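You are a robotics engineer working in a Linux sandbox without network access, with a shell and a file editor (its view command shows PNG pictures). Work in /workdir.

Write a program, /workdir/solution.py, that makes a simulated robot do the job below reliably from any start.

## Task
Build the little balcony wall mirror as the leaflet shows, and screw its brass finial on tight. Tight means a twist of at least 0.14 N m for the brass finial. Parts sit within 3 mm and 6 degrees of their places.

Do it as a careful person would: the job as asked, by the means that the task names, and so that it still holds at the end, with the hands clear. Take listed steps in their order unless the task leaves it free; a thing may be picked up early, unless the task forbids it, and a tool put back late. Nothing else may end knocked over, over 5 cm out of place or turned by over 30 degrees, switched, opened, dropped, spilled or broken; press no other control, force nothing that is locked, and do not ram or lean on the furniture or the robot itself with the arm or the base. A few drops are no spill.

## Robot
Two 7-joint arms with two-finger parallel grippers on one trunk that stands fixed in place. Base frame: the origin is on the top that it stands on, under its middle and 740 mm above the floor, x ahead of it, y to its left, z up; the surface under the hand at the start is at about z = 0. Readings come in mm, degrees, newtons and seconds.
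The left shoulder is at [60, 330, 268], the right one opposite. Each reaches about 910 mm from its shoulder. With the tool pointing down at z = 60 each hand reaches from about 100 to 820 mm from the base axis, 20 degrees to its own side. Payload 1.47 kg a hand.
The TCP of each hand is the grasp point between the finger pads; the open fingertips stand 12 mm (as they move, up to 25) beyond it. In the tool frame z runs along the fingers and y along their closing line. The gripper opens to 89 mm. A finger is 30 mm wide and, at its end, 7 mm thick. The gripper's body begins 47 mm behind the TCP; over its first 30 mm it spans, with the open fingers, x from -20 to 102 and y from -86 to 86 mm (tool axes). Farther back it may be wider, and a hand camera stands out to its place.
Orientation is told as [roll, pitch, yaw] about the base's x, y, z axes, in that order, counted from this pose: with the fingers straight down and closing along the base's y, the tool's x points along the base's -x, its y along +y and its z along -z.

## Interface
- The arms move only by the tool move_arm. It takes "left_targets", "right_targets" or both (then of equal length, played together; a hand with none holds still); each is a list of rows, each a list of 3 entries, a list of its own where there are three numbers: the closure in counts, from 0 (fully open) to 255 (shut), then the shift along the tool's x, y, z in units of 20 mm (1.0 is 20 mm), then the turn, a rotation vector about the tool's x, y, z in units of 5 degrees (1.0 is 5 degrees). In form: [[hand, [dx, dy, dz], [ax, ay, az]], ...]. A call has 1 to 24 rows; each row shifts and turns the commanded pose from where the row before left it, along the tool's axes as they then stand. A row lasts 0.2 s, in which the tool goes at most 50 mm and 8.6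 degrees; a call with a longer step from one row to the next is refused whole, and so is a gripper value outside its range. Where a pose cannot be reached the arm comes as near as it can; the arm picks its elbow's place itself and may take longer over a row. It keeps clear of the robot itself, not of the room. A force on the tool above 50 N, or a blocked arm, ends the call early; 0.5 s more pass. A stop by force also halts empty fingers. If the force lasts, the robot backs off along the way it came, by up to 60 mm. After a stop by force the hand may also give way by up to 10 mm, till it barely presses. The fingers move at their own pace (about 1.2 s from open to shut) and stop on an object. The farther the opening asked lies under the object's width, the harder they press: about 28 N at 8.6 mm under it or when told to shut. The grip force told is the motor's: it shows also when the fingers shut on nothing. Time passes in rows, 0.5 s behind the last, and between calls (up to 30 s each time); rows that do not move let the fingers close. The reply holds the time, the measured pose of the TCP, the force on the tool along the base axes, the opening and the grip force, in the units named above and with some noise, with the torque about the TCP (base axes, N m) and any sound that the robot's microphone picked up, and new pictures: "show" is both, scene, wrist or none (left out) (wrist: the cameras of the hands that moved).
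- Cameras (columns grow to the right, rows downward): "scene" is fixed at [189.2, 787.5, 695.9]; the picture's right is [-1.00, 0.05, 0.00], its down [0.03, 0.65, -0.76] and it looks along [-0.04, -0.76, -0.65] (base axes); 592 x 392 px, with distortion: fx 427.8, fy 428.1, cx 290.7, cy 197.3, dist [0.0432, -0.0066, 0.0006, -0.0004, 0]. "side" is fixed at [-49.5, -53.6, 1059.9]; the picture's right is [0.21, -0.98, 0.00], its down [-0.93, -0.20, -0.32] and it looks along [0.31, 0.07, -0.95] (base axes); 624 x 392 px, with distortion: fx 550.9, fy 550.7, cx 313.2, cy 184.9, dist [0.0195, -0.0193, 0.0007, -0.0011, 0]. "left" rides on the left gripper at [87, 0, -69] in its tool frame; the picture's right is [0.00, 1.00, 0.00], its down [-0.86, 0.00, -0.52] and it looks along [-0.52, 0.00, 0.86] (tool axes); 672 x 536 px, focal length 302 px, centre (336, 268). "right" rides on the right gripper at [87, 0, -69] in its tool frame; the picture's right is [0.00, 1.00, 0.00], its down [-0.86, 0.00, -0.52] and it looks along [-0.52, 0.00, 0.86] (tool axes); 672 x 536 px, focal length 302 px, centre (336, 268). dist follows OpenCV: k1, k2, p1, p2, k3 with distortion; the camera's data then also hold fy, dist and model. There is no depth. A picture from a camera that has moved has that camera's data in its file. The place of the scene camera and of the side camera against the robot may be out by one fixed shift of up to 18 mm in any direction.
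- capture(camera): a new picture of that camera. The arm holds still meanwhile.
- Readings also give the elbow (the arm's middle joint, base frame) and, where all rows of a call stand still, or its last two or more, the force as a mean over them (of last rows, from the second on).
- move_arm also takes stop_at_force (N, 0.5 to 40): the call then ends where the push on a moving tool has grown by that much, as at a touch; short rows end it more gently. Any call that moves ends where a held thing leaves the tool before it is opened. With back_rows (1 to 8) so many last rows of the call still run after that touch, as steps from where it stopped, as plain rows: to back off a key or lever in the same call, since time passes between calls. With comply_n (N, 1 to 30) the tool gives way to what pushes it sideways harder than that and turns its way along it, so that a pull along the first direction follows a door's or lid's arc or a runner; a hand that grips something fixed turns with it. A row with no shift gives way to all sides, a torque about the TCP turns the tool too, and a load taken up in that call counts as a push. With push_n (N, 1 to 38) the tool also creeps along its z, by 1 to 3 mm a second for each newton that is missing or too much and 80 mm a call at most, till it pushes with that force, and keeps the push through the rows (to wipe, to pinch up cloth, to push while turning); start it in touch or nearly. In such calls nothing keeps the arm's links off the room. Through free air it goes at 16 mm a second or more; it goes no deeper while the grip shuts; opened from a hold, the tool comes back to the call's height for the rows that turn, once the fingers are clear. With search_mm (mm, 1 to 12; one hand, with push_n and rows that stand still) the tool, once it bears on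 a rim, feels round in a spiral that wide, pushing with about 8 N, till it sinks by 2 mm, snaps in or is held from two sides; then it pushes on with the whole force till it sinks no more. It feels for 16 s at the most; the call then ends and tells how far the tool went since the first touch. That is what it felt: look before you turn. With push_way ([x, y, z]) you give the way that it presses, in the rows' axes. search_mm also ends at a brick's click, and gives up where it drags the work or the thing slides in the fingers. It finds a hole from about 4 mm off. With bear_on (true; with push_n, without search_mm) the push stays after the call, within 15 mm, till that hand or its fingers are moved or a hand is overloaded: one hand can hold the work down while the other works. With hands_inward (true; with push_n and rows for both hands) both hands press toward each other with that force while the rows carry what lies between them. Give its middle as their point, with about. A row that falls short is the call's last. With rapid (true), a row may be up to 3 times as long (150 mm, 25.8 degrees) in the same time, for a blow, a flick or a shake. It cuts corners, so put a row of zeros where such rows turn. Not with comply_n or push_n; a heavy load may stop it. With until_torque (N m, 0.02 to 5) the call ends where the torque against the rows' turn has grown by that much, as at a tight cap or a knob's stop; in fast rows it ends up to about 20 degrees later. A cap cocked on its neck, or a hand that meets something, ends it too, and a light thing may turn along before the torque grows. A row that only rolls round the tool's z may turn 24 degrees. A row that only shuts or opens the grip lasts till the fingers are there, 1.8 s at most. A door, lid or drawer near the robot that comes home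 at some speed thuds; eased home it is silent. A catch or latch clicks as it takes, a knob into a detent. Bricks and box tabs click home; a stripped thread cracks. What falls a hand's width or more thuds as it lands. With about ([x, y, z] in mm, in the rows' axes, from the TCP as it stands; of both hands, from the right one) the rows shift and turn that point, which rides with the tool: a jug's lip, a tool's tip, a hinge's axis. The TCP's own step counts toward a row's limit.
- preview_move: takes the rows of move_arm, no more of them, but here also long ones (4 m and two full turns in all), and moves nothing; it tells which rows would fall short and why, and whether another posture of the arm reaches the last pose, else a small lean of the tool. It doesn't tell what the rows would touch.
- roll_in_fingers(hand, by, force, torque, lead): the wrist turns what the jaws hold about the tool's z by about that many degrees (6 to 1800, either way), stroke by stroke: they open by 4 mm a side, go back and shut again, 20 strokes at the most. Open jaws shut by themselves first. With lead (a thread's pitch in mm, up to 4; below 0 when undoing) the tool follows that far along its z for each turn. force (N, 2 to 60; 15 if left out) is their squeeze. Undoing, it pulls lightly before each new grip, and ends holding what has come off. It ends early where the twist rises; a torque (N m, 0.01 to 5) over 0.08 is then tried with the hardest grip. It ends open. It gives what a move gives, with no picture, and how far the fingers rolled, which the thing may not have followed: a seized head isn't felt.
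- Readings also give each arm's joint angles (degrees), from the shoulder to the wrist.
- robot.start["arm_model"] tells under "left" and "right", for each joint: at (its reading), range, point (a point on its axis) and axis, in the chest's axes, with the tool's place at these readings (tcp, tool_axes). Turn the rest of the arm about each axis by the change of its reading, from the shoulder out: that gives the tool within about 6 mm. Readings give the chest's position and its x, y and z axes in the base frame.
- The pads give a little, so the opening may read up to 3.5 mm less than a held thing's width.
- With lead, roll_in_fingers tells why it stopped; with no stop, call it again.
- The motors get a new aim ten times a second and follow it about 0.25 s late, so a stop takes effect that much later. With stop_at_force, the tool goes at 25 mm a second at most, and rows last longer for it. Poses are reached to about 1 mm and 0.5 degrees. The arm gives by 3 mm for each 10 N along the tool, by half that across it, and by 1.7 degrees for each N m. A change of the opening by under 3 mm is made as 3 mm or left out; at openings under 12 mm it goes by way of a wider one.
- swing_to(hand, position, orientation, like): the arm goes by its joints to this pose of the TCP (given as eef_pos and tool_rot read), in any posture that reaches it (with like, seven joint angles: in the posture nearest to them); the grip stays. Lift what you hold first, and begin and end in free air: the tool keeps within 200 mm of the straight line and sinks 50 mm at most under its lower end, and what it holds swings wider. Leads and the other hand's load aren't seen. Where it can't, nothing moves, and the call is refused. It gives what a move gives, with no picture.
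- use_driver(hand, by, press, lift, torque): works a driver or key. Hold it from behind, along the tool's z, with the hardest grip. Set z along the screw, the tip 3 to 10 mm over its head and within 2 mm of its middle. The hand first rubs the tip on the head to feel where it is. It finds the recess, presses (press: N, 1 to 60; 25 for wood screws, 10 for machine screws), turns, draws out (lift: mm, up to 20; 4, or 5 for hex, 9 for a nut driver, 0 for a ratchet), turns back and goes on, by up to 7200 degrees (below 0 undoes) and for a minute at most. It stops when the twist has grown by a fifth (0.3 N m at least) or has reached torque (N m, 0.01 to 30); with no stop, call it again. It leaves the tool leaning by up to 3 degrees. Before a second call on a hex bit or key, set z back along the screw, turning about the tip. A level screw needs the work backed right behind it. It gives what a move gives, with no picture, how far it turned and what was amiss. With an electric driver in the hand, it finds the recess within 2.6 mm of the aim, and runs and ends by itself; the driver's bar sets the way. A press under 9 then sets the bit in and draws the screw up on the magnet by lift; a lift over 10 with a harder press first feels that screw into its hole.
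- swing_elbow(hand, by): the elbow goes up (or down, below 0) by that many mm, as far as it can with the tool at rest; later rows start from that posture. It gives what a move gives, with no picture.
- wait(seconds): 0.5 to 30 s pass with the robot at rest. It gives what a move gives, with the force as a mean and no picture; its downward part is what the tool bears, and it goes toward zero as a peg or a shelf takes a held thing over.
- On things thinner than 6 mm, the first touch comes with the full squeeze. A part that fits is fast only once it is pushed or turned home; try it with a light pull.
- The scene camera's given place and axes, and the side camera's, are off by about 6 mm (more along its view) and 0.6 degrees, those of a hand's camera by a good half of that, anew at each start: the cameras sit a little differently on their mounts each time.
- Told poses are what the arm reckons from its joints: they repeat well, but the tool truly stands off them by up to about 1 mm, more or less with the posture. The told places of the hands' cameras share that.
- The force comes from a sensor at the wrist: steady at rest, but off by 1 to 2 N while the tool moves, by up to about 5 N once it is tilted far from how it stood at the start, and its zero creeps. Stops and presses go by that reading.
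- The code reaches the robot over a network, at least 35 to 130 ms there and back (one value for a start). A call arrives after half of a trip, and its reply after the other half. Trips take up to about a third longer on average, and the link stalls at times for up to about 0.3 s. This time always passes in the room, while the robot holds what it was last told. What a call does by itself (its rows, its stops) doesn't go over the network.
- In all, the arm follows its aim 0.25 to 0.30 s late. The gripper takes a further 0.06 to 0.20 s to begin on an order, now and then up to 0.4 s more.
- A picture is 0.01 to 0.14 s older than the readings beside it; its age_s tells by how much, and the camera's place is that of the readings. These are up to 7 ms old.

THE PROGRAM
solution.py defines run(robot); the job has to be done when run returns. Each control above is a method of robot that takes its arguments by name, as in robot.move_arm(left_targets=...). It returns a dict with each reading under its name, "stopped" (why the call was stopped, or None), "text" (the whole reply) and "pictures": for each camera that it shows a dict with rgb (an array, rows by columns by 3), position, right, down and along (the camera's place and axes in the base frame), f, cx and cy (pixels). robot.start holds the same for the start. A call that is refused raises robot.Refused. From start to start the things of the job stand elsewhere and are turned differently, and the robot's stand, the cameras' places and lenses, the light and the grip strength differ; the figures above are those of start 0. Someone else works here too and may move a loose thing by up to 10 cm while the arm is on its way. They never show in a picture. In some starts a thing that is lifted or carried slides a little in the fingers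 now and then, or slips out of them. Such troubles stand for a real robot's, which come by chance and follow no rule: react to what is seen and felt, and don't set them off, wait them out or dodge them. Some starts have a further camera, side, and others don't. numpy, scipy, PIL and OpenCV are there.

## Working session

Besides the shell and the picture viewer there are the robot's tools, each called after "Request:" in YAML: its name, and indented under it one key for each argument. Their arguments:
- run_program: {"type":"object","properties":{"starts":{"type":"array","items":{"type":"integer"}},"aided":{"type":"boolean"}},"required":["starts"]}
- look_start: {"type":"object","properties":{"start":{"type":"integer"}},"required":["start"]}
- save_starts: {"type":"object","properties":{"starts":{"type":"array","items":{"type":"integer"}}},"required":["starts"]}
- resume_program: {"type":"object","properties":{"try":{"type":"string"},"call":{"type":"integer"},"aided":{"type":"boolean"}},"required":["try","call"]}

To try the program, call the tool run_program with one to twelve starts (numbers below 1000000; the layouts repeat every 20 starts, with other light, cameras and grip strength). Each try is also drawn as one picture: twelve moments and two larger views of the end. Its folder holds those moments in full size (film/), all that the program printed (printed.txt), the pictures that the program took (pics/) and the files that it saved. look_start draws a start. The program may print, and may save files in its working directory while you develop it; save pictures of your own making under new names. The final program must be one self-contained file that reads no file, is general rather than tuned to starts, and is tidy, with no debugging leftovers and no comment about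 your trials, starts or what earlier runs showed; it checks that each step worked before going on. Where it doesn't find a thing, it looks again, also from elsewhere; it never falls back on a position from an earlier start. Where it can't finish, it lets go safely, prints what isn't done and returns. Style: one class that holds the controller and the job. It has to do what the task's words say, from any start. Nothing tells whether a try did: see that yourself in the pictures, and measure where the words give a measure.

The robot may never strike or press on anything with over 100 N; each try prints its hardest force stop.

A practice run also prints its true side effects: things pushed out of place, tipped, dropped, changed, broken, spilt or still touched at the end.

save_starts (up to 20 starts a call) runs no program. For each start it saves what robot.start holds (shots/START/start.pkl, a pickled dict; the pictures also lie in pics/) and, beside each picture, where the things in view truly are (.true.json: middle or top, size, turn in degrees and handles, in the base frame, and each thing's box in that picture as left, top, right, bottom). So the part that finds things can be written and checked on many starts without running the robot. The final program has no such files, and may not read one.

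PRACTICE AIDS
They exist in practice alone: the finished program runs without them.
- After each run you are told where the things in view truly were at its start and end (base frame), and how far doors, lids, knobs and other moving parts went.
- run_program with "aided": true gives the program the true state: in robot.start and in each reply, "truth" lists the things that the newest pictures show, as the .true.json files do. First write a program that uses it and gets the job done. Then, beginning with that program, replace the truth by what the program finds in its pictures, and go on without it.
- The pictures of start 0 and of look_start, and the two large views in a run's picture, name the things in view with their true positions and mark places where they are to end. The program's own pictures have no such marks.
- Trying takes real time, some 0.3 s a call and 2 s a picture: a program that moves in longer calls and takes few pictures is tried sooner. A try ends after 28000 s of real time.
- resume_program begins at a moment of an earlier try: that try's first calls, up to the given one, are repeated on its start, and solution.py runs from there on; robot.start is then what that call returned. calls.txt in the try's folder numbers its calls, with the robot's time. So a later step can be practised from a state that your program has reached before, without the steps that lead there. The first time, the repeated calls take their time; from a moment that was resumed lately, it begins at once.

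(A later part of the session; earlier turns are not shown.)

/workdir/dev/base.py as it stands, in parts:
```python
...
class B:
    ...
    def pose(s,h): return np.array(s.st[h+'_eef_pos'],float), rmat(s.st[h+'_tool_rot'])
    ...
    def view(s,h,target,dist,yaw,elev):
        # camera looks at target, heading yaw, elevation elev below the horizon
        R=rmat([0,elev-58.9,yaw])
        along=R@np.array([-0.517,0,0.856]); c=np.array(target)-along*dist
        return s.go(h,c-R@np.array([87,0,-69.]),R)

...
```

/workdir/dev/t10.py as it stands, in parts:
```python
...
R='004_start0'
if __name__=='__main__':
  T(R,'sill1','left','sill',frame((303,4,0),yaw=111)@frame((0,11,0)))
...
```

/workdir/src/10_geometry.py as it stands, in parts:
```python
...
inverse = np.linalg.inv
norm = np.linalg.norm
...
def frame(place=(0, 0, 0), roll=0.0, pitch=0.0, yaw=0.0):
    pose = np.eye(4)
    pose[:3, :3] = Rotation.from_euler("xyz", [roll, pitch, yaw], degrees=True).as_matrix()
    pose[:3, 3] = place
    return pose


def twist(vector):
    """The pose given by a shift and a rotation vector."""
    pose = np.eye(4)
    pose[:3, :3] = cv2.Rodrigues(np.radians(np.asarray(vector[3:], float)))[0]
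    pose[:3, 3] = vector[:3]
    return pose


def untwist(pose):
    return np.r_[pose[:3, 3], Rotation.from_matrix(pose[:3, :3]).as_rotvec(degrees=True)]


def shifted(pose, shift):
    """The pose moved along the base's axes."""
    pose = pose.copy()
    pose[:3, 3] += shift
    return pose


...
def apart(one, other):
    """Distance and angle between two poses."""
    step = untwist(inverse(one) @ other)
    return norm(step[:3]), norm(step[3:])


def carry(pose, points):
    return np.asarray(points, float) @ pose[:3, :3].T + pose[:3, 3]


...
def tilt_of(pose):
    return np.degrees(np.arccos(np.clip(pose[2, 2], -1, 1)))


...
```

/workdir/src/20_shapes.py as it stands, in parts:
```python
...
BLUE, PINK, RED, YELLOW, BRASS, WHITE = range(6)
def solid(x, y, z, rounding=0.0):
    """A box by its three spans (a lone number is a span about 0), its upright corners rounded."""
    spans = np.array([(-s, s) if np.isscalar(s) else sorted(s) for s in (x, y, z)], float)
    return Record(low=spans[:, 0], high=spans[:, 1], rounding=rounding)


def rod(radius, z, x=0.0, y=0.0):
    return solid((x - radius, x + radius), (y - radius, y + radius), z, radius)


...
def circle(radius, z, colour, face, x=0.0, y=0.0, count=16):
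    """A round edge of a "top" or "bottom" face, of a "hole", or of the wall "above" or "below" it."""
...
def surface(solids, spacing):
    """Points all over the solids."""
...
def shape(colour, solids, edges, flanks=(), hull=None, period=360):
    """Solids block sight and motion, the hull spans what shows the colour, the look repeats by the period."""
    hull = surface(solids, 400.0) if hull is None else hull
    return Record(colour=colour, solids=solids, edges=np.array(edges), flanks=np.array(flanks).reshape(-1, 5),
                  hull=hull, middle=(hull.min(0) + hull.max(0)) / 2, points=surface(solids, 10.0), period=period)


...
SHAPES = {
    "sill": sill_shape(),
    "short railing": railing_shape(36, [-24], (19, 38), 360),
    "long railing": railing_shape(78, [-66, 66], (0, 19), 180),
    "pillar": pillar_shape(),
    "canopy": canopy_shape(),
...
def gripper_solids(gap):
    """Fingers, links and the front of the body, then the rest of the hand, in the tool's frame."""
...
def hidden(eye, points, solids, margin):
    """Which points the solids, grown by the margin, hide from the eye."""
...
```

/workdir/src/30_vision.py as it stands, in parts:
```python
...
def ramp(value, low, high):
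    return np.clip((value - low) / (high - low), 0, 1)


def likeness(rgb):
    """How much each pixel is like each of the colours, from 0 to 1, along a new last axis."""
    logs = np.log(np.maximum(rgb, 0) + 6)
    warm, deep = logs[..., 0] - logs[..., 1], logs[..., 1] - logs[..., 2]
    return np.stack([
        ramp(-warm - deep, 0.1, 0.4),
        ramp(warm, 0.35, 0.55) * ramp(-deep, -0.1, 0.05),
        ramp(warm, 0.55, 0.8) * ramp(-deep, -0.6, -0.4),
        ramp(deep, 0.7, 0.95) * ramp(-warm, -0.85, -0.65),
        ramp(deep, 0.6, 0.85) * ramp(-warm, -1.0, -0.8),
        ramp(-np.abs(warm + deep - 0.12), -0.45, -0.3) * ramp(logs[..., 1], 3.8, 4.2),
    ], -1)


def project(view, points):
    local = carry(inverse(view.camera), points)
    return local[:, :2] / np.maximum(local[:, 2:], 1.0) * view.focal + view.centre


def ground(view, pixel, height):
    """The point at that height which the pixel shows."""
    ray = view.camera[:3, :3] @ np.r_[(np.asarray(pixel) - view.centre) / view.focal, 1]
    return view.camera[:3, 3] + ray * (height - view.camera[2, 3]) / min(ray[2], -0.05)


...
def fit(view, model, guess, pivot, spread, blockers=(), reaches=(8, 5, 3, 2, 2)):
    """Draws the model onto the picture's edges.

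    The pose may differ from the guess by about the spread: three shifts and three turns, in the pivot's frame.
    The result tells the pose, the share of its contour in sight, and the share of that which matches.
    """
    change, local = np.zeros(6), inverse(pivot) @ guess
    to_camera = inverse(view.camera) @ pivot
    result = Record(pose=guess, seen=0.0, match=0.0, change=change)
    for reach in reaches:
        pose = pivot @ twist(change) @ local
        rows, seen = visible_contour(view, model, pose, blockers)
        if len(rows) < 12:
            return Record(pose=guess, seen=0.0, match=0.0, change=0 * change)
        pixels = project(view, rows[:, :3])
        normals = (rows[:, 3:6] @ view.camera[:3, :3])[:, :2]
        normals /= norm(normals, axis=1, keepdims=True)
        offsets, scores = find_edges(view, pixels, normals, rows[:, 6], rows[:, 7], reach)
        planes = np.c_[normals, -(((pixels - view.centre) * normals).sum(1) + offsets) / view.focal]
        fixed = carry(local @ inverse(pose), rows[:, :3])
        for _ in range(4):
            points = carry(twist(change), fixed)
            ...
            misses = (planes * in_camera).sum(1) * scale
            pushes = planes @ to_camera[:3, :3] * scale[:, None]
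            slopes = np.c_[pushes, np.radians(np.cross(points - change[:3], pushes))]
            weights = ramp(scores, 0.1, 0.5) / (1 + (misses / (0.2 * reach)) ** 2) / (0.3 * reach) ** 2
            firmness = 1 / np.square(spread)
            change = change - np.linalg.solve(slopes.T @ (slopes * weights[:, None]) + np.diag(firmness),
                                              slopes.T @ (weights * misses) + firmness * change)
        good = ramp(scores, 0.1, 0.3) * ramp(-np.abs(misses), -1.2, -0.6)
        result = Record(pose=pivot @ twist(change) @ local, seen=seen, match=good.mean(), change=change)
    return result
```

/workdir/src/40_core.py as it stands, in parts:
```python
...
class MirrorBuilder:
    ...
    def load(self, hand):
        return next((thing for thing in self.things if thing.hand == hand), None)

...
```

View /workdir/pics/a.png

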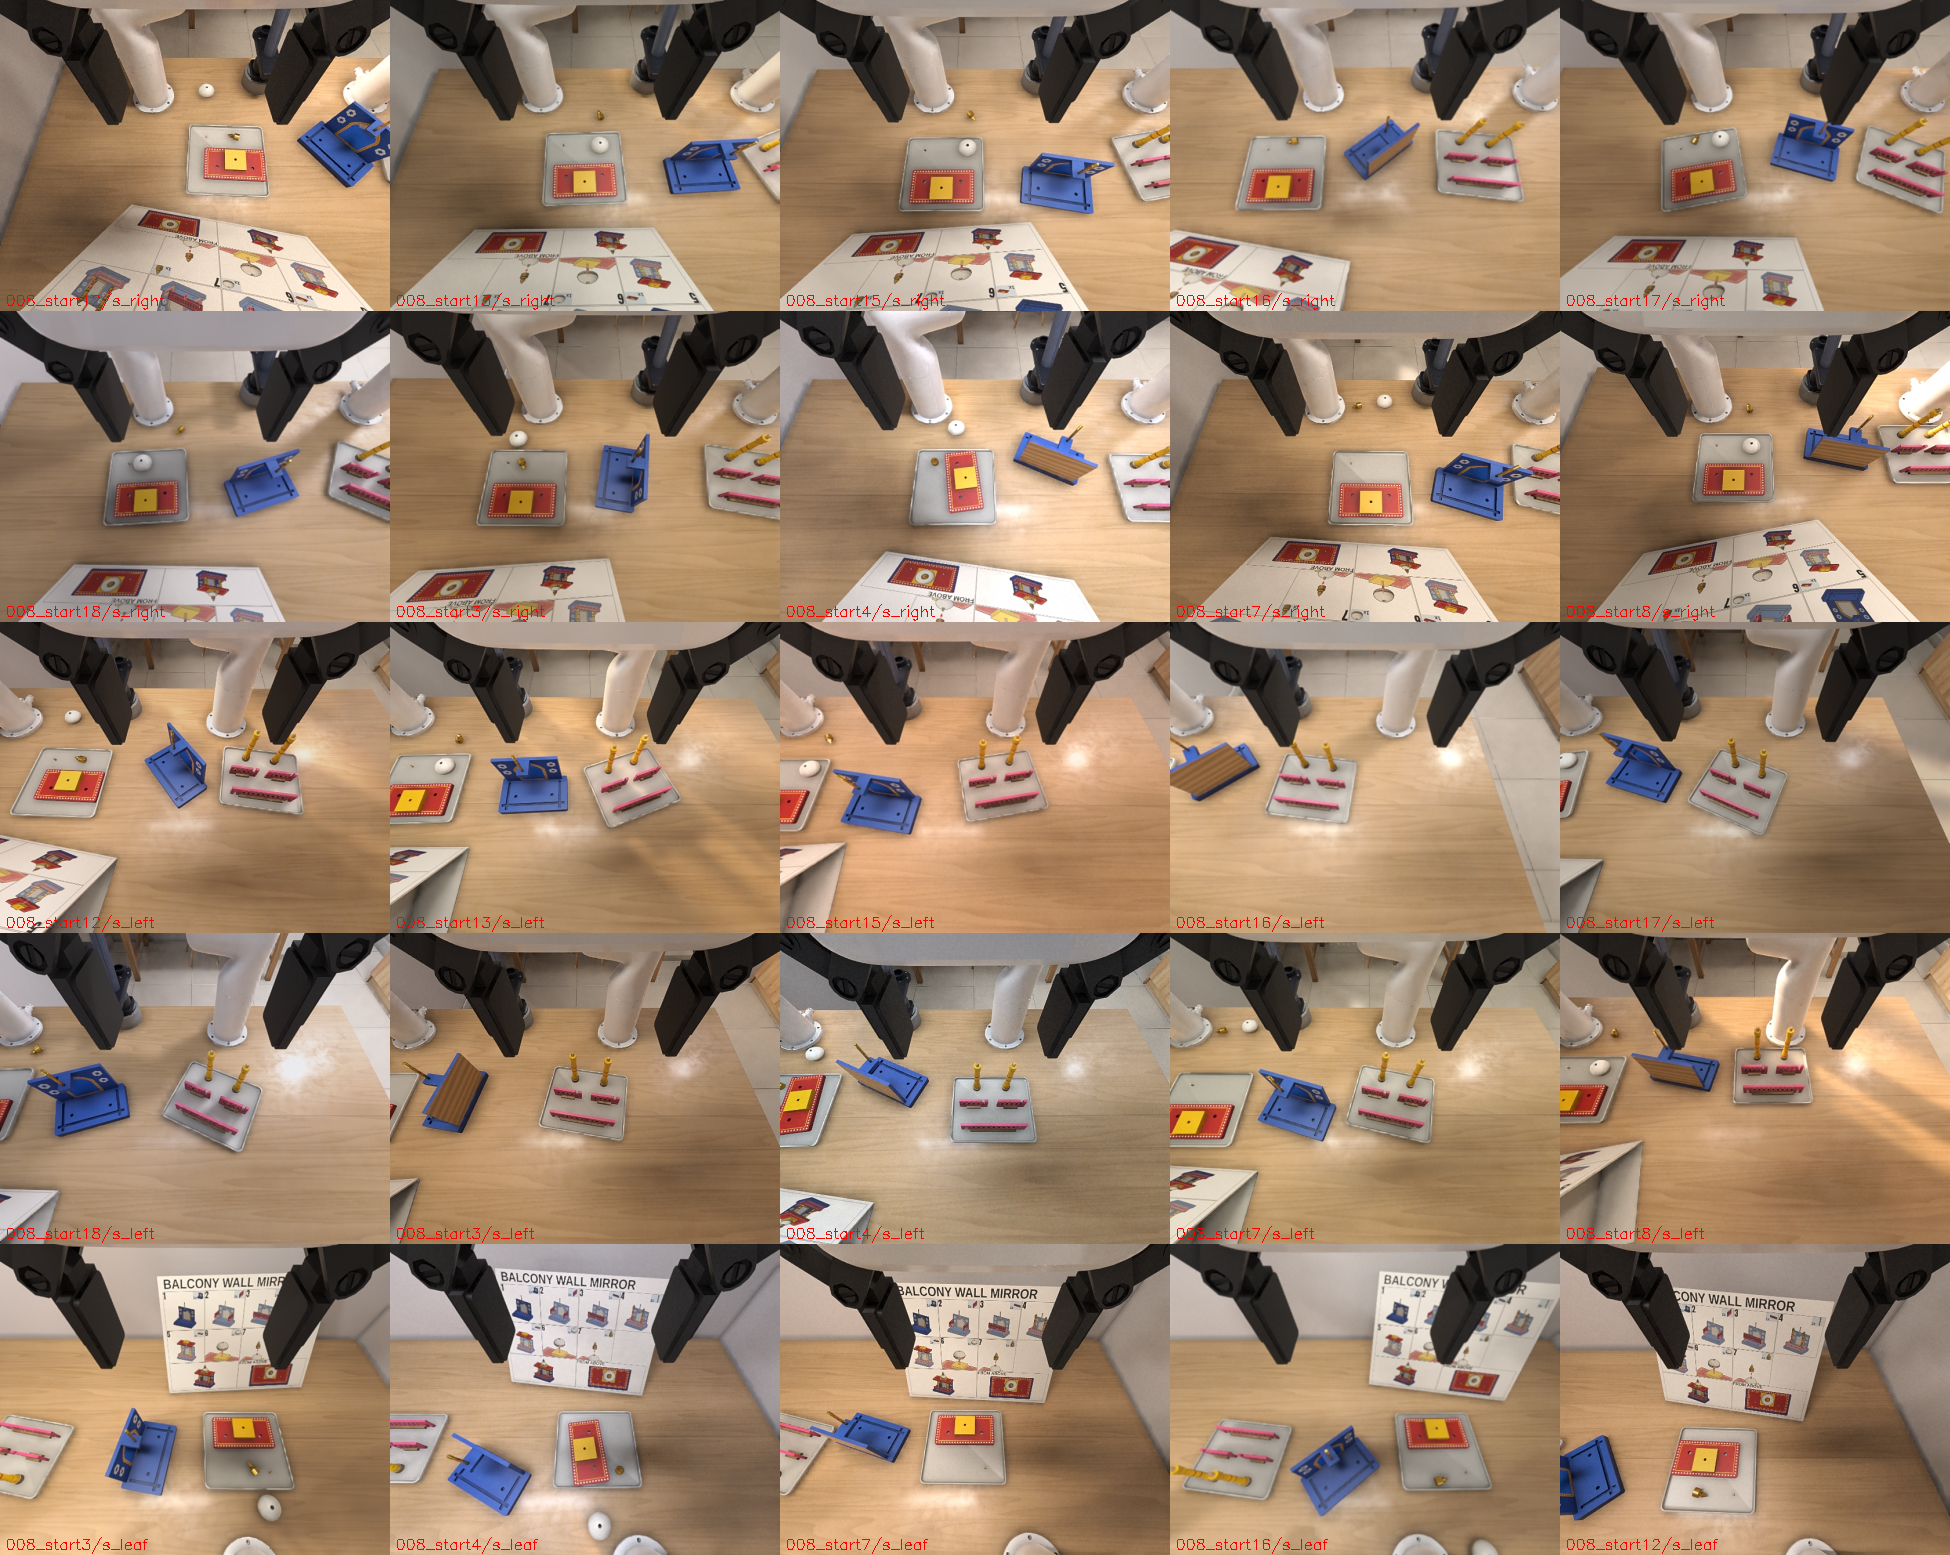

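```bash
cd /workdir && cat >> dev/lib.py <<'EOF'
KIND={'mirror wall sill':'sill','short railing':'short railing','long railing':'long railing','turned pillar':'pillar','red canopy':'canopy','white dome':'dome','brass finial':'finial','balcony mirror leaflet':'leaflet','canopy tray':'canopy tray','railing tray':'railing tray'}
def truepose(t):
    k=KIND[t['name']]; h=t['size'][2]/2
    if k=='leaflet': return k,frame(np.array(t['centre'])*[1,1,0],yaw=t['yaw'])@frame((0,-96,0),roll=58)
    T=frame(t['centre'],0,t['tilt'],t['yaw'])@frame((0,{'sill':11,'canopy':7}.get(k,0),-h))
    return k,T
def loadview(f):
    d=pickle.load(open(f,'rb'))
    v=Record(**{k:d[k] for k in('camera','focal','centre','tool','gap','hand')},rgb=d['rgb'],name=f.split('runs/')[-1][:-4],d=d)
    v.image=balanced(v.rgb) if 'balanced' in globals() else cv2.GaussianBlur(d['rgb'].astype(np.float32),(0,0),0.6)
    v.truth=[truepose(t) for t in d.get('truth') or []]
    return v
EOF
cat > dev/t11.py <<'EOF'
exec(open('/workdir/dev/lib.py').read())
import matplotlib; matplotlib.use('Agg'); import matplotlib.pyplot as plt
EOF
python3 dev/t11.py 2>&1 | tail -1
cat > dev/t11.py <<'EOF'
exec(open('/workdir/dev/lib.py').read())
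S={}
def ch(rgb):
    l=np.log(rgb+6); return np.stack([l[...,0]-l[...,1],l[...,1]-l[...,2],l[...,1]],-1)
pts={'sill':[('blue',[(x,y,18) for x in(-30,0,30) for y in(-50,-25,0)]),('bluewall',[(x,26,z) for x in(-42,42) for z in(30,45,108)])],
 'long railing':[('pinktop',[(x,0,38) for x in range(-70,71,10)]),('pinkside',[(x,y,z) for x in (-60,-57,57,60,-74,74) for y in(-3,3) for z in(25,28)])],
 'pillar':[('pillar',[(0,0,z) for z in(30,35,40,80,85,100)])],'canopy':[('red',[(x,y,10) for x in(-55,-40,40,55) for y in(-30,0,10)]),('block',[(x,y,22) for x in(-15,15) for y in(-15,15)])],
 'dome':[('dome',[(x,y,24) for x in(-9,9) for y in(-9,9)])],'finial':[('brass',[(x,y,z) for x in(-4,0,4) for y in(-4,0,4) for z in(4,8)])],
 'railing tray':[('tray',[(x,y,5) for x in(-92,92) for y in(-70,-30,20,70)])],'leaflet':[('paper',[(x,y,0) for x in(-180,-30,20,180) for y in(20,40,60)])]}
for f in sorted(glob.glob('runs/00[78]*/*.pkl')):
    v=loadview(f); c=ch(v.image); 
    sub=c[:480:4,::4].reshape(-1,3); sub=sub[(sub[:,2]>4.1)&(sub[:,0]>0.05)&(sub[:,0]<0.55)&(sub[:,1]>0.05)&(sub[:,1]<0.7)]
    sat=sub[:,0]+sub[:,1]; sub=sub[sat>np.median(sat)]
    wood=np.median(sub,0); S.setdefault('wood',[]).append(np.r_[wood,wood*0]); 
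    body=np.median(c[525:535,280:390].reshape(-1,3),0); S.setdefault('body',[]).append(np.r_[body,body-wood])
    for k,T in v.truth:
        for n,P in pts.get(k,[]):
            P=carry(T,P); uv=project(v,P); ok=((uv>5)&(uv<[665,490])).all(1)&~hidden(carry(inverse(v.tool),v.camera[:3,3]),carry(inverse(v.tool),P),gripper_solids(v.gap)[0],3)
            if k=='sill': ok&=~hidden(carry(inverse(T),v.camera[:3,3]),carry(inverse(T),P),SHAPES[k].solids,-0.5)
            if ok.mean()<0.9: continue
            if n in('pinktop','pillar','brass','pinkside','bluewall'):
                r=fit(v,SHAPES[k],T,frame(carry(T,SHAPES[k].middle)),[6,6,1,.5,.5,2]); uv=project(v,carry(r.pose@inverse(T),P)).clip(0,535)
            m=np.median(c[uv[:,1].round().astype(int),uv[:,0].round().astype(int)],0); S.setdefault(n,[]).append(np.r_[m,m-wood])
for n,a in S.items():
    a=np.array(a); q=np.percentile(a,[3,50,97],axis=0).T
    print('%9s %3d'%(n,len(a)),'abs',q[0],q[1],q[2],' rel',q[3],q[4],q[5])
EOF
python3 dev/t11.py
```

```text
ModuleNotFoundError: No module named 'matplotlib'
     wood 133 abs [0.18 0.22 0.28] [0.23 0.31 0.35] [4.74 4.96 5.12]  rel [0. 0. 0.] [0. 0. 0.] [0. 0. 0.]
     body 133 abs [0.02 0.08 0.17] [-0.03  0.07  0.19] [4.83 5.07 5.41]  rel [-0.18 -0.15 -0.06] [-0.29 -0.25 -0.15] [-0.12  0.13  0.43]
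 bluewall  75 abs [-0.33 -0.14 -0.08] [-0.64 -0.47 -0.4 ] [3.86 4.1  4.43]  rel [-0.56 -0.36 -0.3 ] [-0.95 -0.78 -0.69] [-1.11 -0.9  -0.39]
  pinktop  69 abs [0.16 0.76 0.91] [-0.37 -0.27  0.11] [4.42 4.68 5.05]  rel [-0.06  0.55  0.69] [-0.67 -0.59 -0.22] [-0.6  -0.32  0.13]
 pinkside  70 abs [0.21 0.65 0.84] [-0.28 -0.12  0.17] [4.19 4.57 5.01]  rel [-0.01  0.44  0.57] [-0.51 -0.44 -0.14] [-0.74 -0.42  0.06]
   pillar 109 abs [0.09 0.33 0.44] [0.08 1.33 1.73] [4.51 4.82 5.26]  rel [-0.15  0.13  0.19] [-0.23  1.02  1.4 ] [-0.4  -0.15  0.28]
      red  86 abs [0.82 1.11 1.27] [-0.01  0.09  0.18] [3.39 4.08 4.49]  rel [0.59 0.91 1.05] [-0.27 -0.22 -0.15] [-1.67 -0.87 -0.4 ]
    block  94 abs [0.15 0.24 0.31] [0.79 1.41 1.86] [4.73 5.23 5.41]  rel [-0.07  0.02  0.09] [0.46 1.13 1.58] [-0.34  0.29  0.53]
     dome  86 abs [0.   0.04 0.09] [-0.01  0.06  0.1 ] [4.98 5.37 5.54]  rel [-0.21 -0.18 -0.13] [-0.27 -0.25 -0.21] [0.06 0.44 0.69]
    brass  95 abs [0.05 0.26 0.36] [0.11 0.81 1.03] [4.34 4.8  5.38]  rel [-0.18  0.04  0.14] [-0.24  0.52  0.71] [-0.7  -0.15  0.41]
     tray  54 abs [0.   0.07 0.12] [-0.01  0.07  0.13] [4.91 5.16 5.34]  rel [-0.18 -0.16 -0.12] [-0.26 -0.25 -0.22] [-0.08  0.17  0.32]
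     blue  36 abs [-0.44 -0.27 -0.19] [-0.59 -0.53 -0.43] [4.49 4.63 4.76]  rel [-0.66 -0.51 -0.4 ] [-0.92 -0.82 -0.74] [-0.5  -0.28 -0.05]
    paper  22 abs [0.03 0.07 0.09] [0.01 0.08 0.1 ] [5.13 5.28 5.44]  rel [-0.18 -0.16 -0.15] [-0.24 -0.23 -0.22] [0.24 0.48 0.64]
```

```bash
cd /workdir && python3 - <<'EOF'
s=open('src/30_vision.py').read()
a=s.index('def likeness'); b=s.index('def project')
s=s[:a]+'''def hues(rgb):
    """Red over green, green over blue, and brightness, as logarithms."""
    logs = np.log(np.maximum(rgb, 0) + 6)
    return logs[..., 0] - logs[..., 1], logs[..., 1] - logs[..., 2], logs[..., 1]


def colour_gains(rgb):
    """Gains that take the colour cast out of a picture which shows mostly the wooden top."""
    warm, deep, light = hues(cv2.blur(rgb, (5, 5))[:480:4, ::4].astype(float))
    wood = (light > 4.1) & (np.abs(warm - 0.3) < 0.25) & (np.abs(deep - 0.38) < 0.33)
    if wood.mean() < 0.1:
        return np.ones(3)
    wood &= warm + deep > np.median((warm + deep)[wood])
    return np.exp([0.17 - np.median(warm[wood]), 0, np.median(deep[wood]) - 0.25])


def likeness(rgb):
    """How much each pixel is like each of the colours, from 0 to 1, along a new last axis."""
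    warm, deep, light = hues(rgb)
    return np.stack([
        ramp(-warm - deep, 0.25, 0.55),
        ramp(warm, 0.27, 0.47) * ramp(-deep, -0.05, 0.1),
        ramp(warm, 0.5, 0.75) * ramp(0.3 - np.abs(deep - 0.15), -0.1, 0.05),
        ramp(deep, 0.55, 0.85) * ramp(-warm, -0.75, -0.55),
        ramp(deep, 0.4, 0.62) * ramp(-warm, -0.9, -0.7),
        ramp(-np.abs(warm + deep), -0.29, -0.17) * ramp(light, 3.8, 4.2),
    ], -1)


'''+s[b:]
s+='''def silhouette(view, obstacles):
    """Which pixels the solids cover."""
    mask = np.zeros(view.image.shape[:2], np.uint8)
    for pose, solids in obstacles:
        for box in solids:
            points = carry(pose, surface([box], max(box.high - box.low) / 4))
            points = points[carry(inverse(view.camera), points)[:, 2] > 25]
            if len(points):
                cv2.fillConvexPoly(mask, cv2.convexHull(project(view, points).round().astype(np.int32)), 1)
    return cv2.dilate(mask, np.ones((5, 5))) > 0


def evidence_of(view, kind, covered):
    """For each pixel, from -1 to 1, how much it speaks for the kind; 0 where that cannot be told."""
    colours = likeness(view.image)
    share = colours[..., SHAPES[kind].colour]
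    if kind == "dome":
        light = hues(view.image)[2]
        share = share * ramp(light - cv2.GaussianBlur(light, (0, 0), 18), -0.2, 0.2)
    elif SHAPES[kind].colour == WHITE:
        share = colours.max(2)
    elif kind == "canopy":
        share = np.maximum(share, 0.5 * colours[..., YELLOW])
    evidence = np.where(covered, 0, 2 * share - 1).astype(np.float32)
    evidence[-36:] = 0
    return evidence


def best_cover(view, model, rests, evidence, seed, slack):
    """Lays the model's outline over the evidence near the seed; gives the best contrast (up to 1) and pose."""
    outlines = []
    for rest in rests:
        middle = carry(rest, model.middle)
        corners = project(view, carry(shifted(rest, ground(view, seed, middle[2]) - middle), model.hull))
        outlines.append(cv2.convexHull((corners - seed).astype(np.float32))[:, 0])
    span = min(max(np.abs(corners).max() for corners in outlines), 500)
    zoom = min(1.0, 36 / span)
    half, play = int(span * zoom) + 6, int(slack * span * zoom) + 2
    warp = np.c_[np.eye(2) * zoom, half + play - seed * zoom]
    patch = cv2.warpAffine(cv2.blur(evidence, (int(1 / zoom) | 1,) * 2), warp, (2 * (half + play) + 1,) * 2)
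    best = (-1.0, None, None)
    for rest, corners in zip(rests, outlines):
        stencil = np.zeros((2 * half + 1,) * 2, np.uint8)
        cv2.fillConvexPoly(stencil, ((corners * zoom + half) * 16).round().astype(np.int32), 1, cv2.LINE_8, 4)
        ring = cv2.dilate(stencil, np.ones((7, 7))) - stencil
        weights = np.float32(stencil / max(stencil.sum(), 1) - ring / max(ring.sum(), 1)) / 2
        _, score, _, place = cv2.minMaxLoc(cv2.matchTemplate(patch, weights, cv2.TM_CCORR))
        if score > best[0]:
            best = (score, rest, seed + (np.array(place) - play) / zoom)
    score, rest, pixel = best
    middle = carry(rest, model.middle)
    return score, shifted(rest, ground(view, pixel, middle[2]) - middle), pixel


def sightings(view, kind, postures, covered, blockers):
    """The places where the picture seems to show a thing of this kind, the likeliest first."""
    model, evidence = SHAPES[kind], evidence_of(view, kind, covered)
    size = np.sort(np.ptp(model.hull, axis=0))[1:] * view.focal / max(view.camera[2, 3], 100)
    density = cv2.blur(np.maximum(evidence, 0), (int(size[0] * 0.6) | 1,) * 2)
    found = []
    for _ in range(14):
        _, peak, _, seed = cv2.minMaxLoc(density)
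        if peak < 0.1:
            break
        cv2.circle(density, seed, int(size[1] * 0.45), 0, -1)
        seed = np.array(seed, float)
        if not in_workspace(ground(view, seed, 0)):
            continue
        for posture in postures:
            turns = [0] if model.period == 0 and tilt_of(posture) < 1 else range(0, 360, 10)
            score, pose, pixel = best_cover(view, model, [frame(yaw=a) @ posture for a in turns], evidence, seed, 0.8)
            for turns in (range(-15, 16, 3), range(-3, 4)) if score > 0.2 else ():
                score, pose, pixel = best_cover(view, model, [frame(yaw=a) @ pose for a in turns], evidence, pixel, 0.2)
            if score < 0.3 or not in_workspace(pose[:3, 3]):
                continue
            middle = frame(carry(pose, model.middle))
            for half_turn in (0, 180) if model.period == 360 and kind != "leaflet" else (0,):
                guess = middle @ frame(yaw=half_turn) @ inverse(middle) @ pose
                result = fit(view, model, guess, middle, (8, 8, 3, 1, 1, 5), blockers, (6, 4, 3, 2, 2))
                result.score = score
                found.append(result)
    return sorted(found, key=lambda result: -result.score - result.match)


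def in_workspace(point):
    return -40 < point[0] < 680 and abs(point[1]) < 800


'''
open('src/30_vision.py','w').write(s)
s=open('dev/lib.py').read()
s=s.replace("balanced(v.rgb) if 'balanced' in globals() else cv2.GaussianBlur(d['rgb'].astype(np.float32),(0,0),0.6)","cv2.GaussianBlur((d['rgb']*d.get('gains',colour_gains(d['rgb']))).astype(np.float32),(0,0),0.6)")
open('dev/lib.py','w').write(s)
EOF
cat > dev/t12.py <<'EOF'
exec(open('/workdir/dev/lib.py').read())
import sys,time
FIXED = [rod(50, (0, 90)), solid((-60, 105), 45, (80, 140)), solid(45, 45, (0, 900))]
COLUMN = [rod(64, (0, 25)), rod(52, (0, 200)), rod(72, (200, 345))]
POST={'sill':[frame()],'short railing':[frame((0,0,5))],'long railing':[frame((0,0,5))],'pillar':[frame((0,0,7))],'canopy':[frame((0,0,5))],'dome':[frame((0,0,2))],'finial':[frame((0,0,3)),frame((0,0,12),pitch=90)],'leaflet':[frame(roll=58)],'canopy tray':[frame()],'railing tray':[frame()]}
if __name__=='__main__':
 for kind in sys.argv[2].split(','):
  print('==',kind); t0=time.time(); n=0
  for f in sorted(glob.glob(sys.argv[1])):
    v=loadview(f); b=[(v.tool,gripper_solids(v.gap)[0])]
    ob=b+[(frame(),FIXED),(frame((60,330,0)),COLUMN),(frame((60,-330,0)),COLUMN)]
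    order=['leaflet','sill','canopy','long railing','short railing','pillar','dome','finial']
    if kind in order: ob+=[(T,[s for s in SHAPES[k].solids if k!='sill' or s.high[2]>20]) for k,T in v.truth if k in order[:order.index(kind)]]
    else: ob+=[(T,SHAPES[k].solids) for k,T in v.truth if k=='leaflet']
    R=sightings(v,kind,POST[kind],silhouette(v,ob),b); n+=1
    m=SHAPES[kind]; good=[];bad=[]; tr=[T for k,T in v.truth if k==kind]
    for r in R:
        e=[(norm(carry(r.pose,m.middle)-carry(T,m.middle)),apart(r.pose,T)[1] if m.period==360 else np.degrees(np.arccos(min(1,abs(r.pose[:3,0]@T[:3,0])))) if m.period else np.degrees(np.arccos(np.clip(r.pose[:3,2]@T[:3,2],-1,1)))) for T in tr]
        i=int(np.argmin([x[0] for x in e])) if e else -1
        if e and e[i][0]<14 and e[i][1]<15:
            if i not in [g[0] for g in good]: good.append((i,r,e[i]))
        else: bad.append((r,e[i] if e else (999,0)))
    print(v.name[9:].ljust(11),len(tr),' '.join('[%.2f %.2f %.2f e%.0f/%.0f]'%(r.score,r.match,r.seen,*e) for i,r,e in good).ljust(56),'BAD',' '.join('[%.2f %.2f %.2f e%.0f/%.0f]'%(r.score,r.match,r.seen,*e) for r,e in bad[:1]))
  print('t',(time.time()-t0)/n)
EOF
python3 dev/t12.py 'runs/00[78]*/s_leaf.pkl' leaflet; python3 dev/t12.py 'runs/00[78]*/s_right.pkl' 'sill,canopy,canopy tray,dome,finial'; python3 dev/t12.py 'runs/00[78]*/s_left.pkl' 'long railing,short railing,pillar,railing tray'
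```

```text
== leaflet
1/s_leaf    1 [0.34 0.79 0.87 e9/2]                                    BAD [0.35 0.29 0.49 e159/13]
2/s_leaf    1 [0.44 0.69 0.74 e7/2]                                    BAD 
12/s_leaf   1 [0.44 0.69 0.76 e13/1]                                   BAD 
13/s_leaf   1 [0.43 0.90 0.71 e14/2]                                   BAD 
15/s_leaf   1 [0.43 0.69 0.79 e8/2]                                    BAD [0.33 0.00 0.00 e389/74]
16/s_leaf   0                                                          BAD [0.41 0.83 0.81 e999/0]
17/s_leaf   1 [0.36 0.75 0.85 e14/2]                                   BAD [0.32 0.08 0.64 e125/17]
18/s_leaf   0                                                          BAD [0.44 0.66 0.80 e999/0]
3/s_leaf    0                                                          BAD [0.36 0.74 0.84 e999/0]
4/s_leaf    0                                                          BAD [0.48 0.94 0.71 e999/0]
7/s_leaf    1 [0.41 0.62 0.67 e5/1]                                    BAD [0.33 0.07 0.60 e472/45]
8/s_leaf    1 [0.43 0.64 0.70 e7/1]                                    BAD [0.40 0.91 0.70 e17/2]
t 0.5440691312154134
== sill
1/s_right   1 [0.76 0.95 1.00 e3/1]                                    BAD [0.76 0.55 1.00 e3/178]
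2/s_right   1 [0.68 0.91 1.00 e4/0]                                    BAD [0.68 0.35 1.00 e5/179]
12/s_right  1 [0.64 0.98 0.86 e7/0]                                    BAD [0.64 0.51 0.92 e6/179]
13/s_right  1 [0.74 0.88 1.00 e1/0]                                    BAD [0.74 0.31 1.00 e5/180]
15/s_right  1 [0.75 0.90 1.00 e4/0]                                    BAD [0.74 0.49 1.00 e3/180]
16/s_right  1 [0.59 0.71 1.00 e3/0]                                    BAD [0.59 0.21 1.00 e4/180]
17/s_right  1 [0.75 0.93 0.94 e2/1]                                    BAD [0.75 0.34 1.00 e3/180]
18/s_right  1 [0.76 0.90 1.00 e8/0]                                    BAD [0.75 0.39 1.00 e5/179]
3/s_right   1 [0.77 0.86 1.00 e7/1]                                    BAD [0.76 0.44 1.00 e9/180]
4/s_right   1                                                          BAD 
7/s_right   1 [0.73 0.93 1.00 e7/0]                                    BAD [0.73 0.41 1.00 e4/180]
8/s_right   1                                                          BAD 
t 0.708367387453715
== canopy
1/s_right   1 [0.31 0.38 1.00 e3/1]                                    BAD [0.31 0.23 1.00 e3/180]
2/s_right   1 [0.47 0.49 1.00 e2/1]                                    BAD [0.47 0.24 1.00 e3/180]
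12/s_right  1 [0.47 0.51 1.00 e10/3]                                   BAD [0.46 0.31 1.00 e9/180]
13/s_right  1 [0.38 0.41 1.00 e4/0]                                    BAD [0.38 0.41 1.00 e17/180]
15/s_right  1 [0.53 0.80 1.00 e3/1]                                    BAD [0.53 0.40 1.00 e3/179]
16/s_right  1 [0.50 0.52 1.00 e8/0]                                    BAD [0.50 0.56 1.00 e17/179]
17/s_right  1 [0.51 0.61 1.00 e8/1]                                    BAD [0.51 0.27 1.00 e6/180]
18/s_right  1 [0.51 0.68 1.00 e6/1]                                    BAD [0.51 0.35 1.00 e6/180]
3/s_right   1 [0.58 0.87 1.00 e10/1]                                   BAD [0.58 0.51 1.00 e9/179]
4/s_right   1 [0.49 0.50 1.00 e5/1]                                    BAD [0.48 0.45 1.00 e15/180]
7/s_right   1 [0.41 0.53 1.00 e6/0]                                    BAD [0.41 0.31 1.00 e6/180]
8/s_right   1 [0.54 0.85 1.00 e3/1]                                    BAD [0.54 0.52 1.00 e2/180]
t 0.2178607185681661
== canopy tray
1/s_right   1 [0.67 0.99 1.00 e7/1]                                    BAD [0.71 0.03 1.00 e334/40]
2/s_right   1 [0.68 0.90 1.00 e6/0]                                    BAD [0.56 0.39 0.81 e336/11]
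12/s_right  1 [0.66 0.97 1.00 e7/0]                                    BAD [0.58 0.73 1.00 e4/90]
13/s_right  1 [0.64 0.93 1.00 e6/1]                                    BAD [0.56 0.42 1.00 e22/1]
15/s_right  1 [0.76 0.87 1.00 e6/1]                                    BAD [0.42 0.70 0.52 e586/9]
16/s_right  1 [0.83 0.95 1.00 e3/1]                                    BAD [0.74 0.69 1.00 e13/90]
17/s_right  1 [0.77 0.98 1.00 e3/1]                                    BAD [0.73 0.68 1.00 e530/33]
18/s_right  1 [0.80 0.94 1.00 e8/1]                                    BAD [0.42 0.22 0.65 e579/60]
3/s_right   1 [0.82 0.92 1.00 e6/1]                                    BAD [0.67 0.58 1.00 e19/89]
4/s_right   1 [0.71 0.91 1.00 e4/1]                                    BAD [0.62 0.71 1.00 e10/90]
7/s_right   1 [0.75 0.94 1.00 e10/0]                                   BAD [0.32 0.40 0.52 e665/90]
8/s_right   1 [0.76 0.96 1.00 e6/0]                                    BAD [0.47 0.58 0.69 e525/0]
t 0.6847626169522604
== dome
1/s_right   1 [0.55 0.93 1.00 e8/1]                                    BAD [0.33 0.39 1.00 e141/0]
2/s_right   1 [0.79 0.92 1.00 e4/0]                                    BAD [0.38 0.34 1.00 e511/0]
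12/s_right  1 [0.83 0.92 1.00 e6/1]                                    BAD [0.31 0.39 1.00 e303/0]
13/s_right  1 [0.45 0.97 1.00 e5/1]                                    BAD [0.34 0.56 0.57 e449/1]
15/s_right  1 [0.60 0.97 1.00 e4/1]                                    BAD [0.39 0.39 1.00 e423/1]
16/s_right  1                                                          BAD [0.31 0.35 1.00 e674/0]
17/s_right  1 [0.56 0.97 1.00 e6/1]                                    BAD [0.33 0.37 1.00 e504/0]
18/s_right  1 [0.64 0.98 1.00 e6/1]                                    BAD [0.48 0.25 1.00 e559/1]
3/s_right   1 [0.82 0.98 0.92 e4/1]                                    BAD [0.37 0.38 1.00 e546/0]
4/s_right   1 [0.84 0.95 1.00 e3/1]                                    BAD [0.32 0.26 1.00 e488/1]
7/s_right   1 [0.82 0.91 1.00 e6/0]                                    BAD [0.31 0.43 0.52 e507/1]
8/s_right   1 [0.52 0.99 1.00 e6/1]                                    BAD [0.42 0.41 1.00 e395/1]
t 0.15831216176350912
== finial
1/s_right   1 [0.67 0.88 1.00 e3/1]                                    BAD [0.56 0.65 1.00 e12/90]
2/s_right   1 [0.68 0.71 1.00 e3/3]                                    BAD [0.58 0.68 1.00 e14/91]
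12/s_right  1                                                          BAD [0.40 0.66 1.00 e8/23]
13/s_right  1 [0.69 0.89 1.00 e2/1]                                    BAD [0.71 0.66 1.00 e19/90]
15/s_right  1 [0.71 0.88 1.00 e4/3]                                    BAD [0.68 0.82 1.00 e12/90]
16/s_right  1                                                          BAD [0.50 0.48 1.00 e12/89]
17/s_right  1                                                          BAD 
18/s_right  1 [0.63 0.72 1.00 e7/2]                                    BAD [0.59 0.77 1.00 e15/90]
3/s_right   1 [0.60 0.92 1.00 e8/3]                                    BAD [0.68 0.72 1.00 e10/90]
4/s_right   1 [0.53 0.63 1.00 e5/0]                                    BAD [0.43 0.22 1.00 e14/90]
7/s_right   1 [0.63 0.86 1.00 e7/0]                                    BAD [0.47 0.59 1.00 e20/90]
8/s_right   1 [0.72 0.84 1.00 e2/1]                                    BAD [0.74 0.78 1.00 e11/90]
t 0.23287975788116455
== long railing
1/s_left    1 [0.66 0.89 1.00 e4/0]                                    BAD [0.54 0.61 1.00 e59/1]
2/s_left    1 [0.59 0.82 1.00 e7/1]                                    BAD 
12/s_left   1 [0.62 0.77 1.00 e5/1]                                    BAD 
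13/s_left   1 [0.65 0.87 1.00 e6/0]                                    BAD [0.57 0.65 1.00 e63/1]
15/s_left   1 [0.61 0.87 1.00 e3/1]                                    BAD [0.50 0.60 1.00 e61/1]
16/s_left   1 [0.58 0.77 1.00 e2/1]                                    BAD 
17/s_left   1                                                          BAD [0.51 0.63 1.00 e62/1]
18/s_left   1 [0.71 0.89 1.00 e8/0]                                    BAD 
3/s_left    1 [0.62 0.85 1.00 e6/0]                                    BAD 
4/s_left    1 [0.69 0.86 1.00 e4/1]                                    BAD 
7/s_left    1 [0.63 0.81 1.00 e6/0]                                    BAD 
8/s_left    1 [0.60 0.81 1.00 e7/0]                                    BAD [0.48 0.59 1.00 e72/1]
t 0.4244227409362793
== short railing
1/s_left    2 [0.66 0.81 1.00 e4/1] [0.64 0.81 1.00 e5/1]              BAD [0.66 0.72 1.00 e4/180]
2/s_left    2 [0.57 0.86 1.00 e8/1] [0.57 0.73 1.00 e8/1]              BAD [0.57 0.69 1.00 e8/179]
12/s_left   2 [0.62 0.81 1.00 e8/0] [0.60 0.73 1.00 e4/0]              BAD [0.62 0.71 1.00 e8/180]
13/s_left   2 [0.67 0.83 1.00 e5/1] [0.67 0.79 1.00 e7/1]              BAD [0.67 0.72 1.00 e5/180]
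15/s_left   2 [0.60 0.79 1.00 e3/1] [0.63 0.74 1.00 e4/1]              BAD [0.60 0.68 1.00 e3/180]
16/s_left   2 [0.63 0.66 1.00 e3/1] [0.61 0.68 1.00 e1/1]              BAD [0.63 0.62 1.00 e3/179]
17/s_left   2 [0.64 0.82 1.00 e3/1] [0.65 0.69 1.00 e5/0]              BAD [0.64 0.67 1.00 e3/180]
18/s_left   2 [0.72 0.89 1.00 e5/1] [0.70 0.88 1.00 e5/1]              BAD [0.70 0.77 1.00 e5/180]
3/s_left    2 [0.63 0.80 1.00 e6/1] [0.62 0.80 1.00 e7/1]              BAD [0.63 0.70 1.00 e7/180]
4/s_left    2 [0.66 0.82 1.00 e2/1] [0.60 0.84 1.00 e6/0]              BAD [0.66 0.68 1.00 e1/180]
7/s_left    2 [0.62 0.81 1.00 e7/0] [0.63 0.72 1.00 e5/0]              BAD [0.63 0.66 1.00 e5/180]
8/s_left    2 [0.63 0.81 1.00 e8/1] [0.62 0.78 1.00 e8/0]              BAD [0.63 0.66 1.00 e8/179]
t 0.5017560720443726
== pillar
1/s_left    2 [0.64 0.81 1.00 e3/0] [0.63 0.77 1.00 e3/0]              BAD 
2/s_left    2 [0.37 0.81 1.00 e7/0]                                    BAD [0.35 0.16 0.99 e55/1]
12/s_left   2 [0.63 0.79 0.97 e6/0] [0.59 0.75 0.88 e5/0]              BAD 
13/s_left   2 [0.61 0.77 1.00 e6/1] [0.65 0.71 1.00 e3/1]              BAD 
15/s_left   2 [0.62 0.76 1.00 e7/1] [0.53 0.78 1.00 e5/1]              BAD 
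16/s_left   2 [0.55 0.71 1.00 e6/1] [0.47 0.60 0.82 e4/0]              BAD 
17/s_left   2 [0.62 0.80 1.00 e5/0] [0.61 0.73 1.00 e4/0]              BAD 
18/s_left   2 [0.66 0.81 1.00 e6/1] [0.60 0.75 1.00 e7/0]              BAD 
3/s_left    2 [0.67 0.83 1.00 e6/0] [0.68 0.75 1.00 e6/0]              BAD 
4/s_left    2 [0.63 0.75 1.00 e2/0] [0.57 0.71 1.00 e2/1]              BAD 
7/s_left    2 [0.63 0.81 1.00 e9/1] [0.62 0.81 1.00 e8/0]              BAD 
8/s_left    2 [0.67 0.81 1.00 e12/1]                                   BAD 
t 0.12747995058695474
== railing tray
1/s_left    1 [0.78 0.85 1.00 e4/0]                                    BAD [0.59 0.88 0.89 e561/2]
2/s_left    1 [0.73 0.87 1.00 e10/2]                                   BAD [0.46 1.00 0.47 e569/8]
12/s_left   1 [0.71 0.86 1.00 e4/1]                                    BAD [0.71 0.72 1.00 e521/6]
13/s_left   1 [0.78 0.84 1.00 e8/1]                                    BAD [0.62 0.74 0.83 e548/73]
15/s_left   1 [0.77 0.91 1.00 e3/0]                                    BAD [0.36 1.00 0.41 e521/6]
16/s_left   1 [0.66 0.92 1.00 e3/0]                                    BAD [0.36 0.44 0.61 e573/83]
17/s_left   1 [0.70 0.94 1.00 e4/0]                                    BAD [0.47 0.58 0.70 e648/66]
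18/s_left   1 [0.75 0.86 1.00 e6/1]                                    BAD [0.65 0.04 1.00 e334/42]
3/s_left    1 [0.69 0.94 1.00 e7/0]                                    BAD [0.60 0.59 1.00 e49/0]
4/s_left    1 [0.69 0.90 1.00 e9/2]                                    BAD [0.47 0.84 0.58 e504/89]
7/s_left    1 [0.78 0.91 1.00 e6/0]                                    BAD [0.36 0.98 0.43 e481/10]
8/s_left    1 [0.75 0.88 1.00 e7/1]                                    BAD [0.49 1.00 0.49 e482/79]
t 0.7442968686421713
```

```bash
cd /workdir && python3 - <<'EOF'
s=open('src/30_vision.py').read()
s=s.replace('''    elif kind == "canopy":
        share = np.maximum(share, 0.5 * colours[..., YELLOW])
''','''    elif kind in ("sill", "canopy"):
        width = int(70 * view.focal / max(view.camera[2, 3], 150)) | 1
        share = cv2.morphologyEx(cv2.medianBlur(np.float32(share), 5), cv2.MORPH_CLOSE, np.ones((width, width)))
''')
s=s.replace('''        cv2.circle(density, seed, int(size[1] * 0.45), 0, -1)
''','''        cv2.circle(density, seed, int(size[0] * 0.5), 0, -1)
''')
s=s.replace('''            middle = frame(carry(pose, model.middle))
''','''            taken = cv2.convexHull(project(view, carry(pose, model.hull)).astype(np.int32))
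            cv2.fillConvexPoly(density, taken, 0)
            middle = frame(carry(pose, model.middle))
''')
s=s.replace("for _ in range(14):","for _ in range(12):")
s=s.replace('''        result = Record(pose=pivot @ twist(change) @ local, seen=seen, match=good.mean(), change=change)
''','''        pose = pivot @ twist(change) @ local
        spin = untwist(inverse(guess) @ pose)[5] if model.period == 0 else 0
        result = Record(pose=pose @ frame(yaw=-spin), seen=seen, match=good.mean(), change=change)
''')
open('src/30_vision.py','w').write(s)
s=open('dev/t12.py').read()
s=s.replace("ob=b+[(frame(),FIXED),(frame((60,330,0)),COLUMN),(frame((60,-330,0)),COLUMN)]","ob=b[:]")
s=s.replace("    print(v.name[9:]","    if len(sys.argv)>3 and len(good)==len(tr) and (not bad or all(g[1].score+g[1].match>bad[0][0].score+bad[0][0].match+0.05 for g in good)): ok.append([g[1].score for g in good[-1:]]+[g[1].match for g in good[-1:]] if good else [1,1]); continue\n    print(v.name[9:]").replace("n=0\n","n=0; ok=[]\n").replace("print('t',","print(len(ok),np.min(ok,0) if ok else '','t',")
open('dev/t12.py','w').write(s)
EOF
python3 dev/t12.py 'runs/00[78]*/s_right.pkl' 'sill,canopy,dome' q; python3 dev/t12.py 'runs/00[78]*/s_left.pkl' 'sill,long railing,short railing,pillar' q;  python3 dev/t12.py 'runs/00[78]*/tray.pkl' 'long railing,short railing,pillar' q; python3 dev/t12.py 'runs/00[78]*/finial.pkl' finial; python3 dev/t12.py 'runs/00[78]*/s_near.pkl' 'finial,dome,canopy' q
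```

```text
== sill
12 [0.41 0.66] t 0.9411512811978658
== canopy
2/s_right   1 [0.61 0.50 1.00 e2/1]                                    BAD [0.61 0.45 1.00 e13/180]
13/s_right  1 [0.49 0.41 1.00 e3/0]                                    BAD [0.49 0.41 1.00 e17/180]
17/s_right  1 [0.60 0.61 1.00 e8/1]                                    BAD [0.60 0.58 1.00 e18/180]
9 [0.43 0.38] t 0.6706394950548807
== dome
2/s_right   1                                                          BAD [0.38 0.34 1.00 e511/0]
12/s_right  1                                                          BAD [0.34 0.17 1.00 e458/1]
13/s_right  1                                                          BAD [0.34 0.56 0.57 e449/1]
16/s_right  1                                                          BAD [0.31 0.35 1.00 e674/0]
17/s_right  1                                                          BAD [0.39 0.30 1.00 e426/1]
18/s_right  1                                                          BAD [0.48 0.25 1.00 e559/1]
3/s_right   1                                                          BAD 
4/s_right   1                                                          BAD [0.32 0.26 1.00 e488/1]
7/s_right   1                                                          BAD [0.31 0.43 0.52 e507/1]
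3 [0.52 0.93] t 0.10032743215560913
== sill
12 [0.35 0.64] t 0.9523102641105652
== long railing
12 [0.59 0.76] t 0.9794069329897562
== short railing
2/s_left    2 [0.57 0.86 1.00 e8/1] [0.57 0.73 1.00 e8/1]              BAD [0.57 0.69 1.00 e8/179]
12/s_left   2 [0.62 0.81 1.00 e8/0] [0.60 0.73 1.00 e4/0]              BAD [0.62 0.71 1.00 e8/180]
16/s_left   2 [0.63 0.66 1.00 e3/1] [0.61 0.68 1.00 e1/1]              BAD [0.63 0.62 1.00 e3/179]
17/s_left   2 [0.64 0.82 1.00 e3/1] [0.65 0.69 1.00 e5/0]              BAD [0.64 0.67 1.00 e3/180]
8 [0.6  0.72] t 0.9205624659856161
== pillar
2/s_left    2 [0.63 0.82 1.00 e7/0]                                    BAD [0.35 0.16 0.99 e55/1]
11 [0.47 0.6 ] t 0.2704564332962036
== long railing
12 [0.61 0.78] t 1.0054763555526733
== short railing
1/tray      2 [0.62 0.79 1.00 e3/0] [0.62 0.73 1.00 e2/1]              BAD [0.62 0.70 1.00 e3/180]
2/tray      2 [0.66 0.76 1.00 e6/1] [0.63 0.71 1.00 e6/1]              BAD [0.66 0.64 1.00 e6/179]
18/tray     2 [0.69 0.82 1.00 e7/0] [0.67 0.76 1.00 e9/0]              BAD [0.69 0.70 1.00 e7/180]
3/tray      2 [0.66 0.76 1.00 e4/0] [0.60 0.73 1.00 e5/0]              BAD [0.66 0.65 1.00 e4/180]
8 [0.53 0.71] t 1.0206729372342427
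== pillar
12 [0.64 0.64] t 0.381819228331248
== finial
1/finial    1 [0.80 0.98 1.00 e5/1]                                    BAD [0.70 0.58 1.00 e11/90]
2/finial    1 [0.77 0.91 1.00 e6/1]                                    BAD [0.66 0.65 1.00 e20/90]
12/finial   1                                                          BAD [0.75 0.90 1.00 e9/26]
13/finial   1 [0.69 0.75 1.00 e5/1]                                    BAD [0.54 0.71 1.00 e14/90]
16/finial   1 [0.60 0.65 1.00 e9/2]                                    BAD [0.51 0.42 1.00 e11/91]
17/finial   1 [0.69 0.64 1.00 e7/0]                                    BAD [0.63 0.45 1.00 e9/90]
3/finial    1 [0.65 0.67 1.00 e4/0]                                    BAD [0.54 0.34 1.00 e13/90]
4/finial    1 [0.67 0.49 1.00 e6/1]                                    BAD [0.50 0.23 1.00 e13/90]
0  t 0.6152561008930206
== finial
12/s_near   1                                                          BAD [0.55 0.79 1.00 e10/25]
16/s_near   1 [0.51 0.27 1.00 e5/10]                                   BAD [0.60 0.39 1.00 e7/90]
17/s_near   1 [0.47 0.47 1.00 e10/4]                                   BAD [0.43 0.55 1.00 e15/90]
18/s_near   1 [0.68 0.59 1.00 e5/4]                                    BAD [0.69 0.75 1.00 e10/90]
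8 [0.39 0.33] t 0.44664837916692096
== dome
13/s_near   1                                                          BAD [0.48 0.23 1.00 e268/1]
15/s_near   1                                                          BAD [0.31 0.37 1.00 e450/0]
17/s_near   1                                                          BAD 
18/s_near   1                                                          BAD [0.36 0.26 0.98 e193/0]
3/s_near    1                                                          BAD [0.34 0.26 0.95 e541/0]
8/s_near    1                                                          BAD [0.37 0.21 0.96 e170/0]
6 [0.38 0.84] t 0.16413307189941406
== canopy
12 [0.57 0.67] t 0.8630629579226176
```

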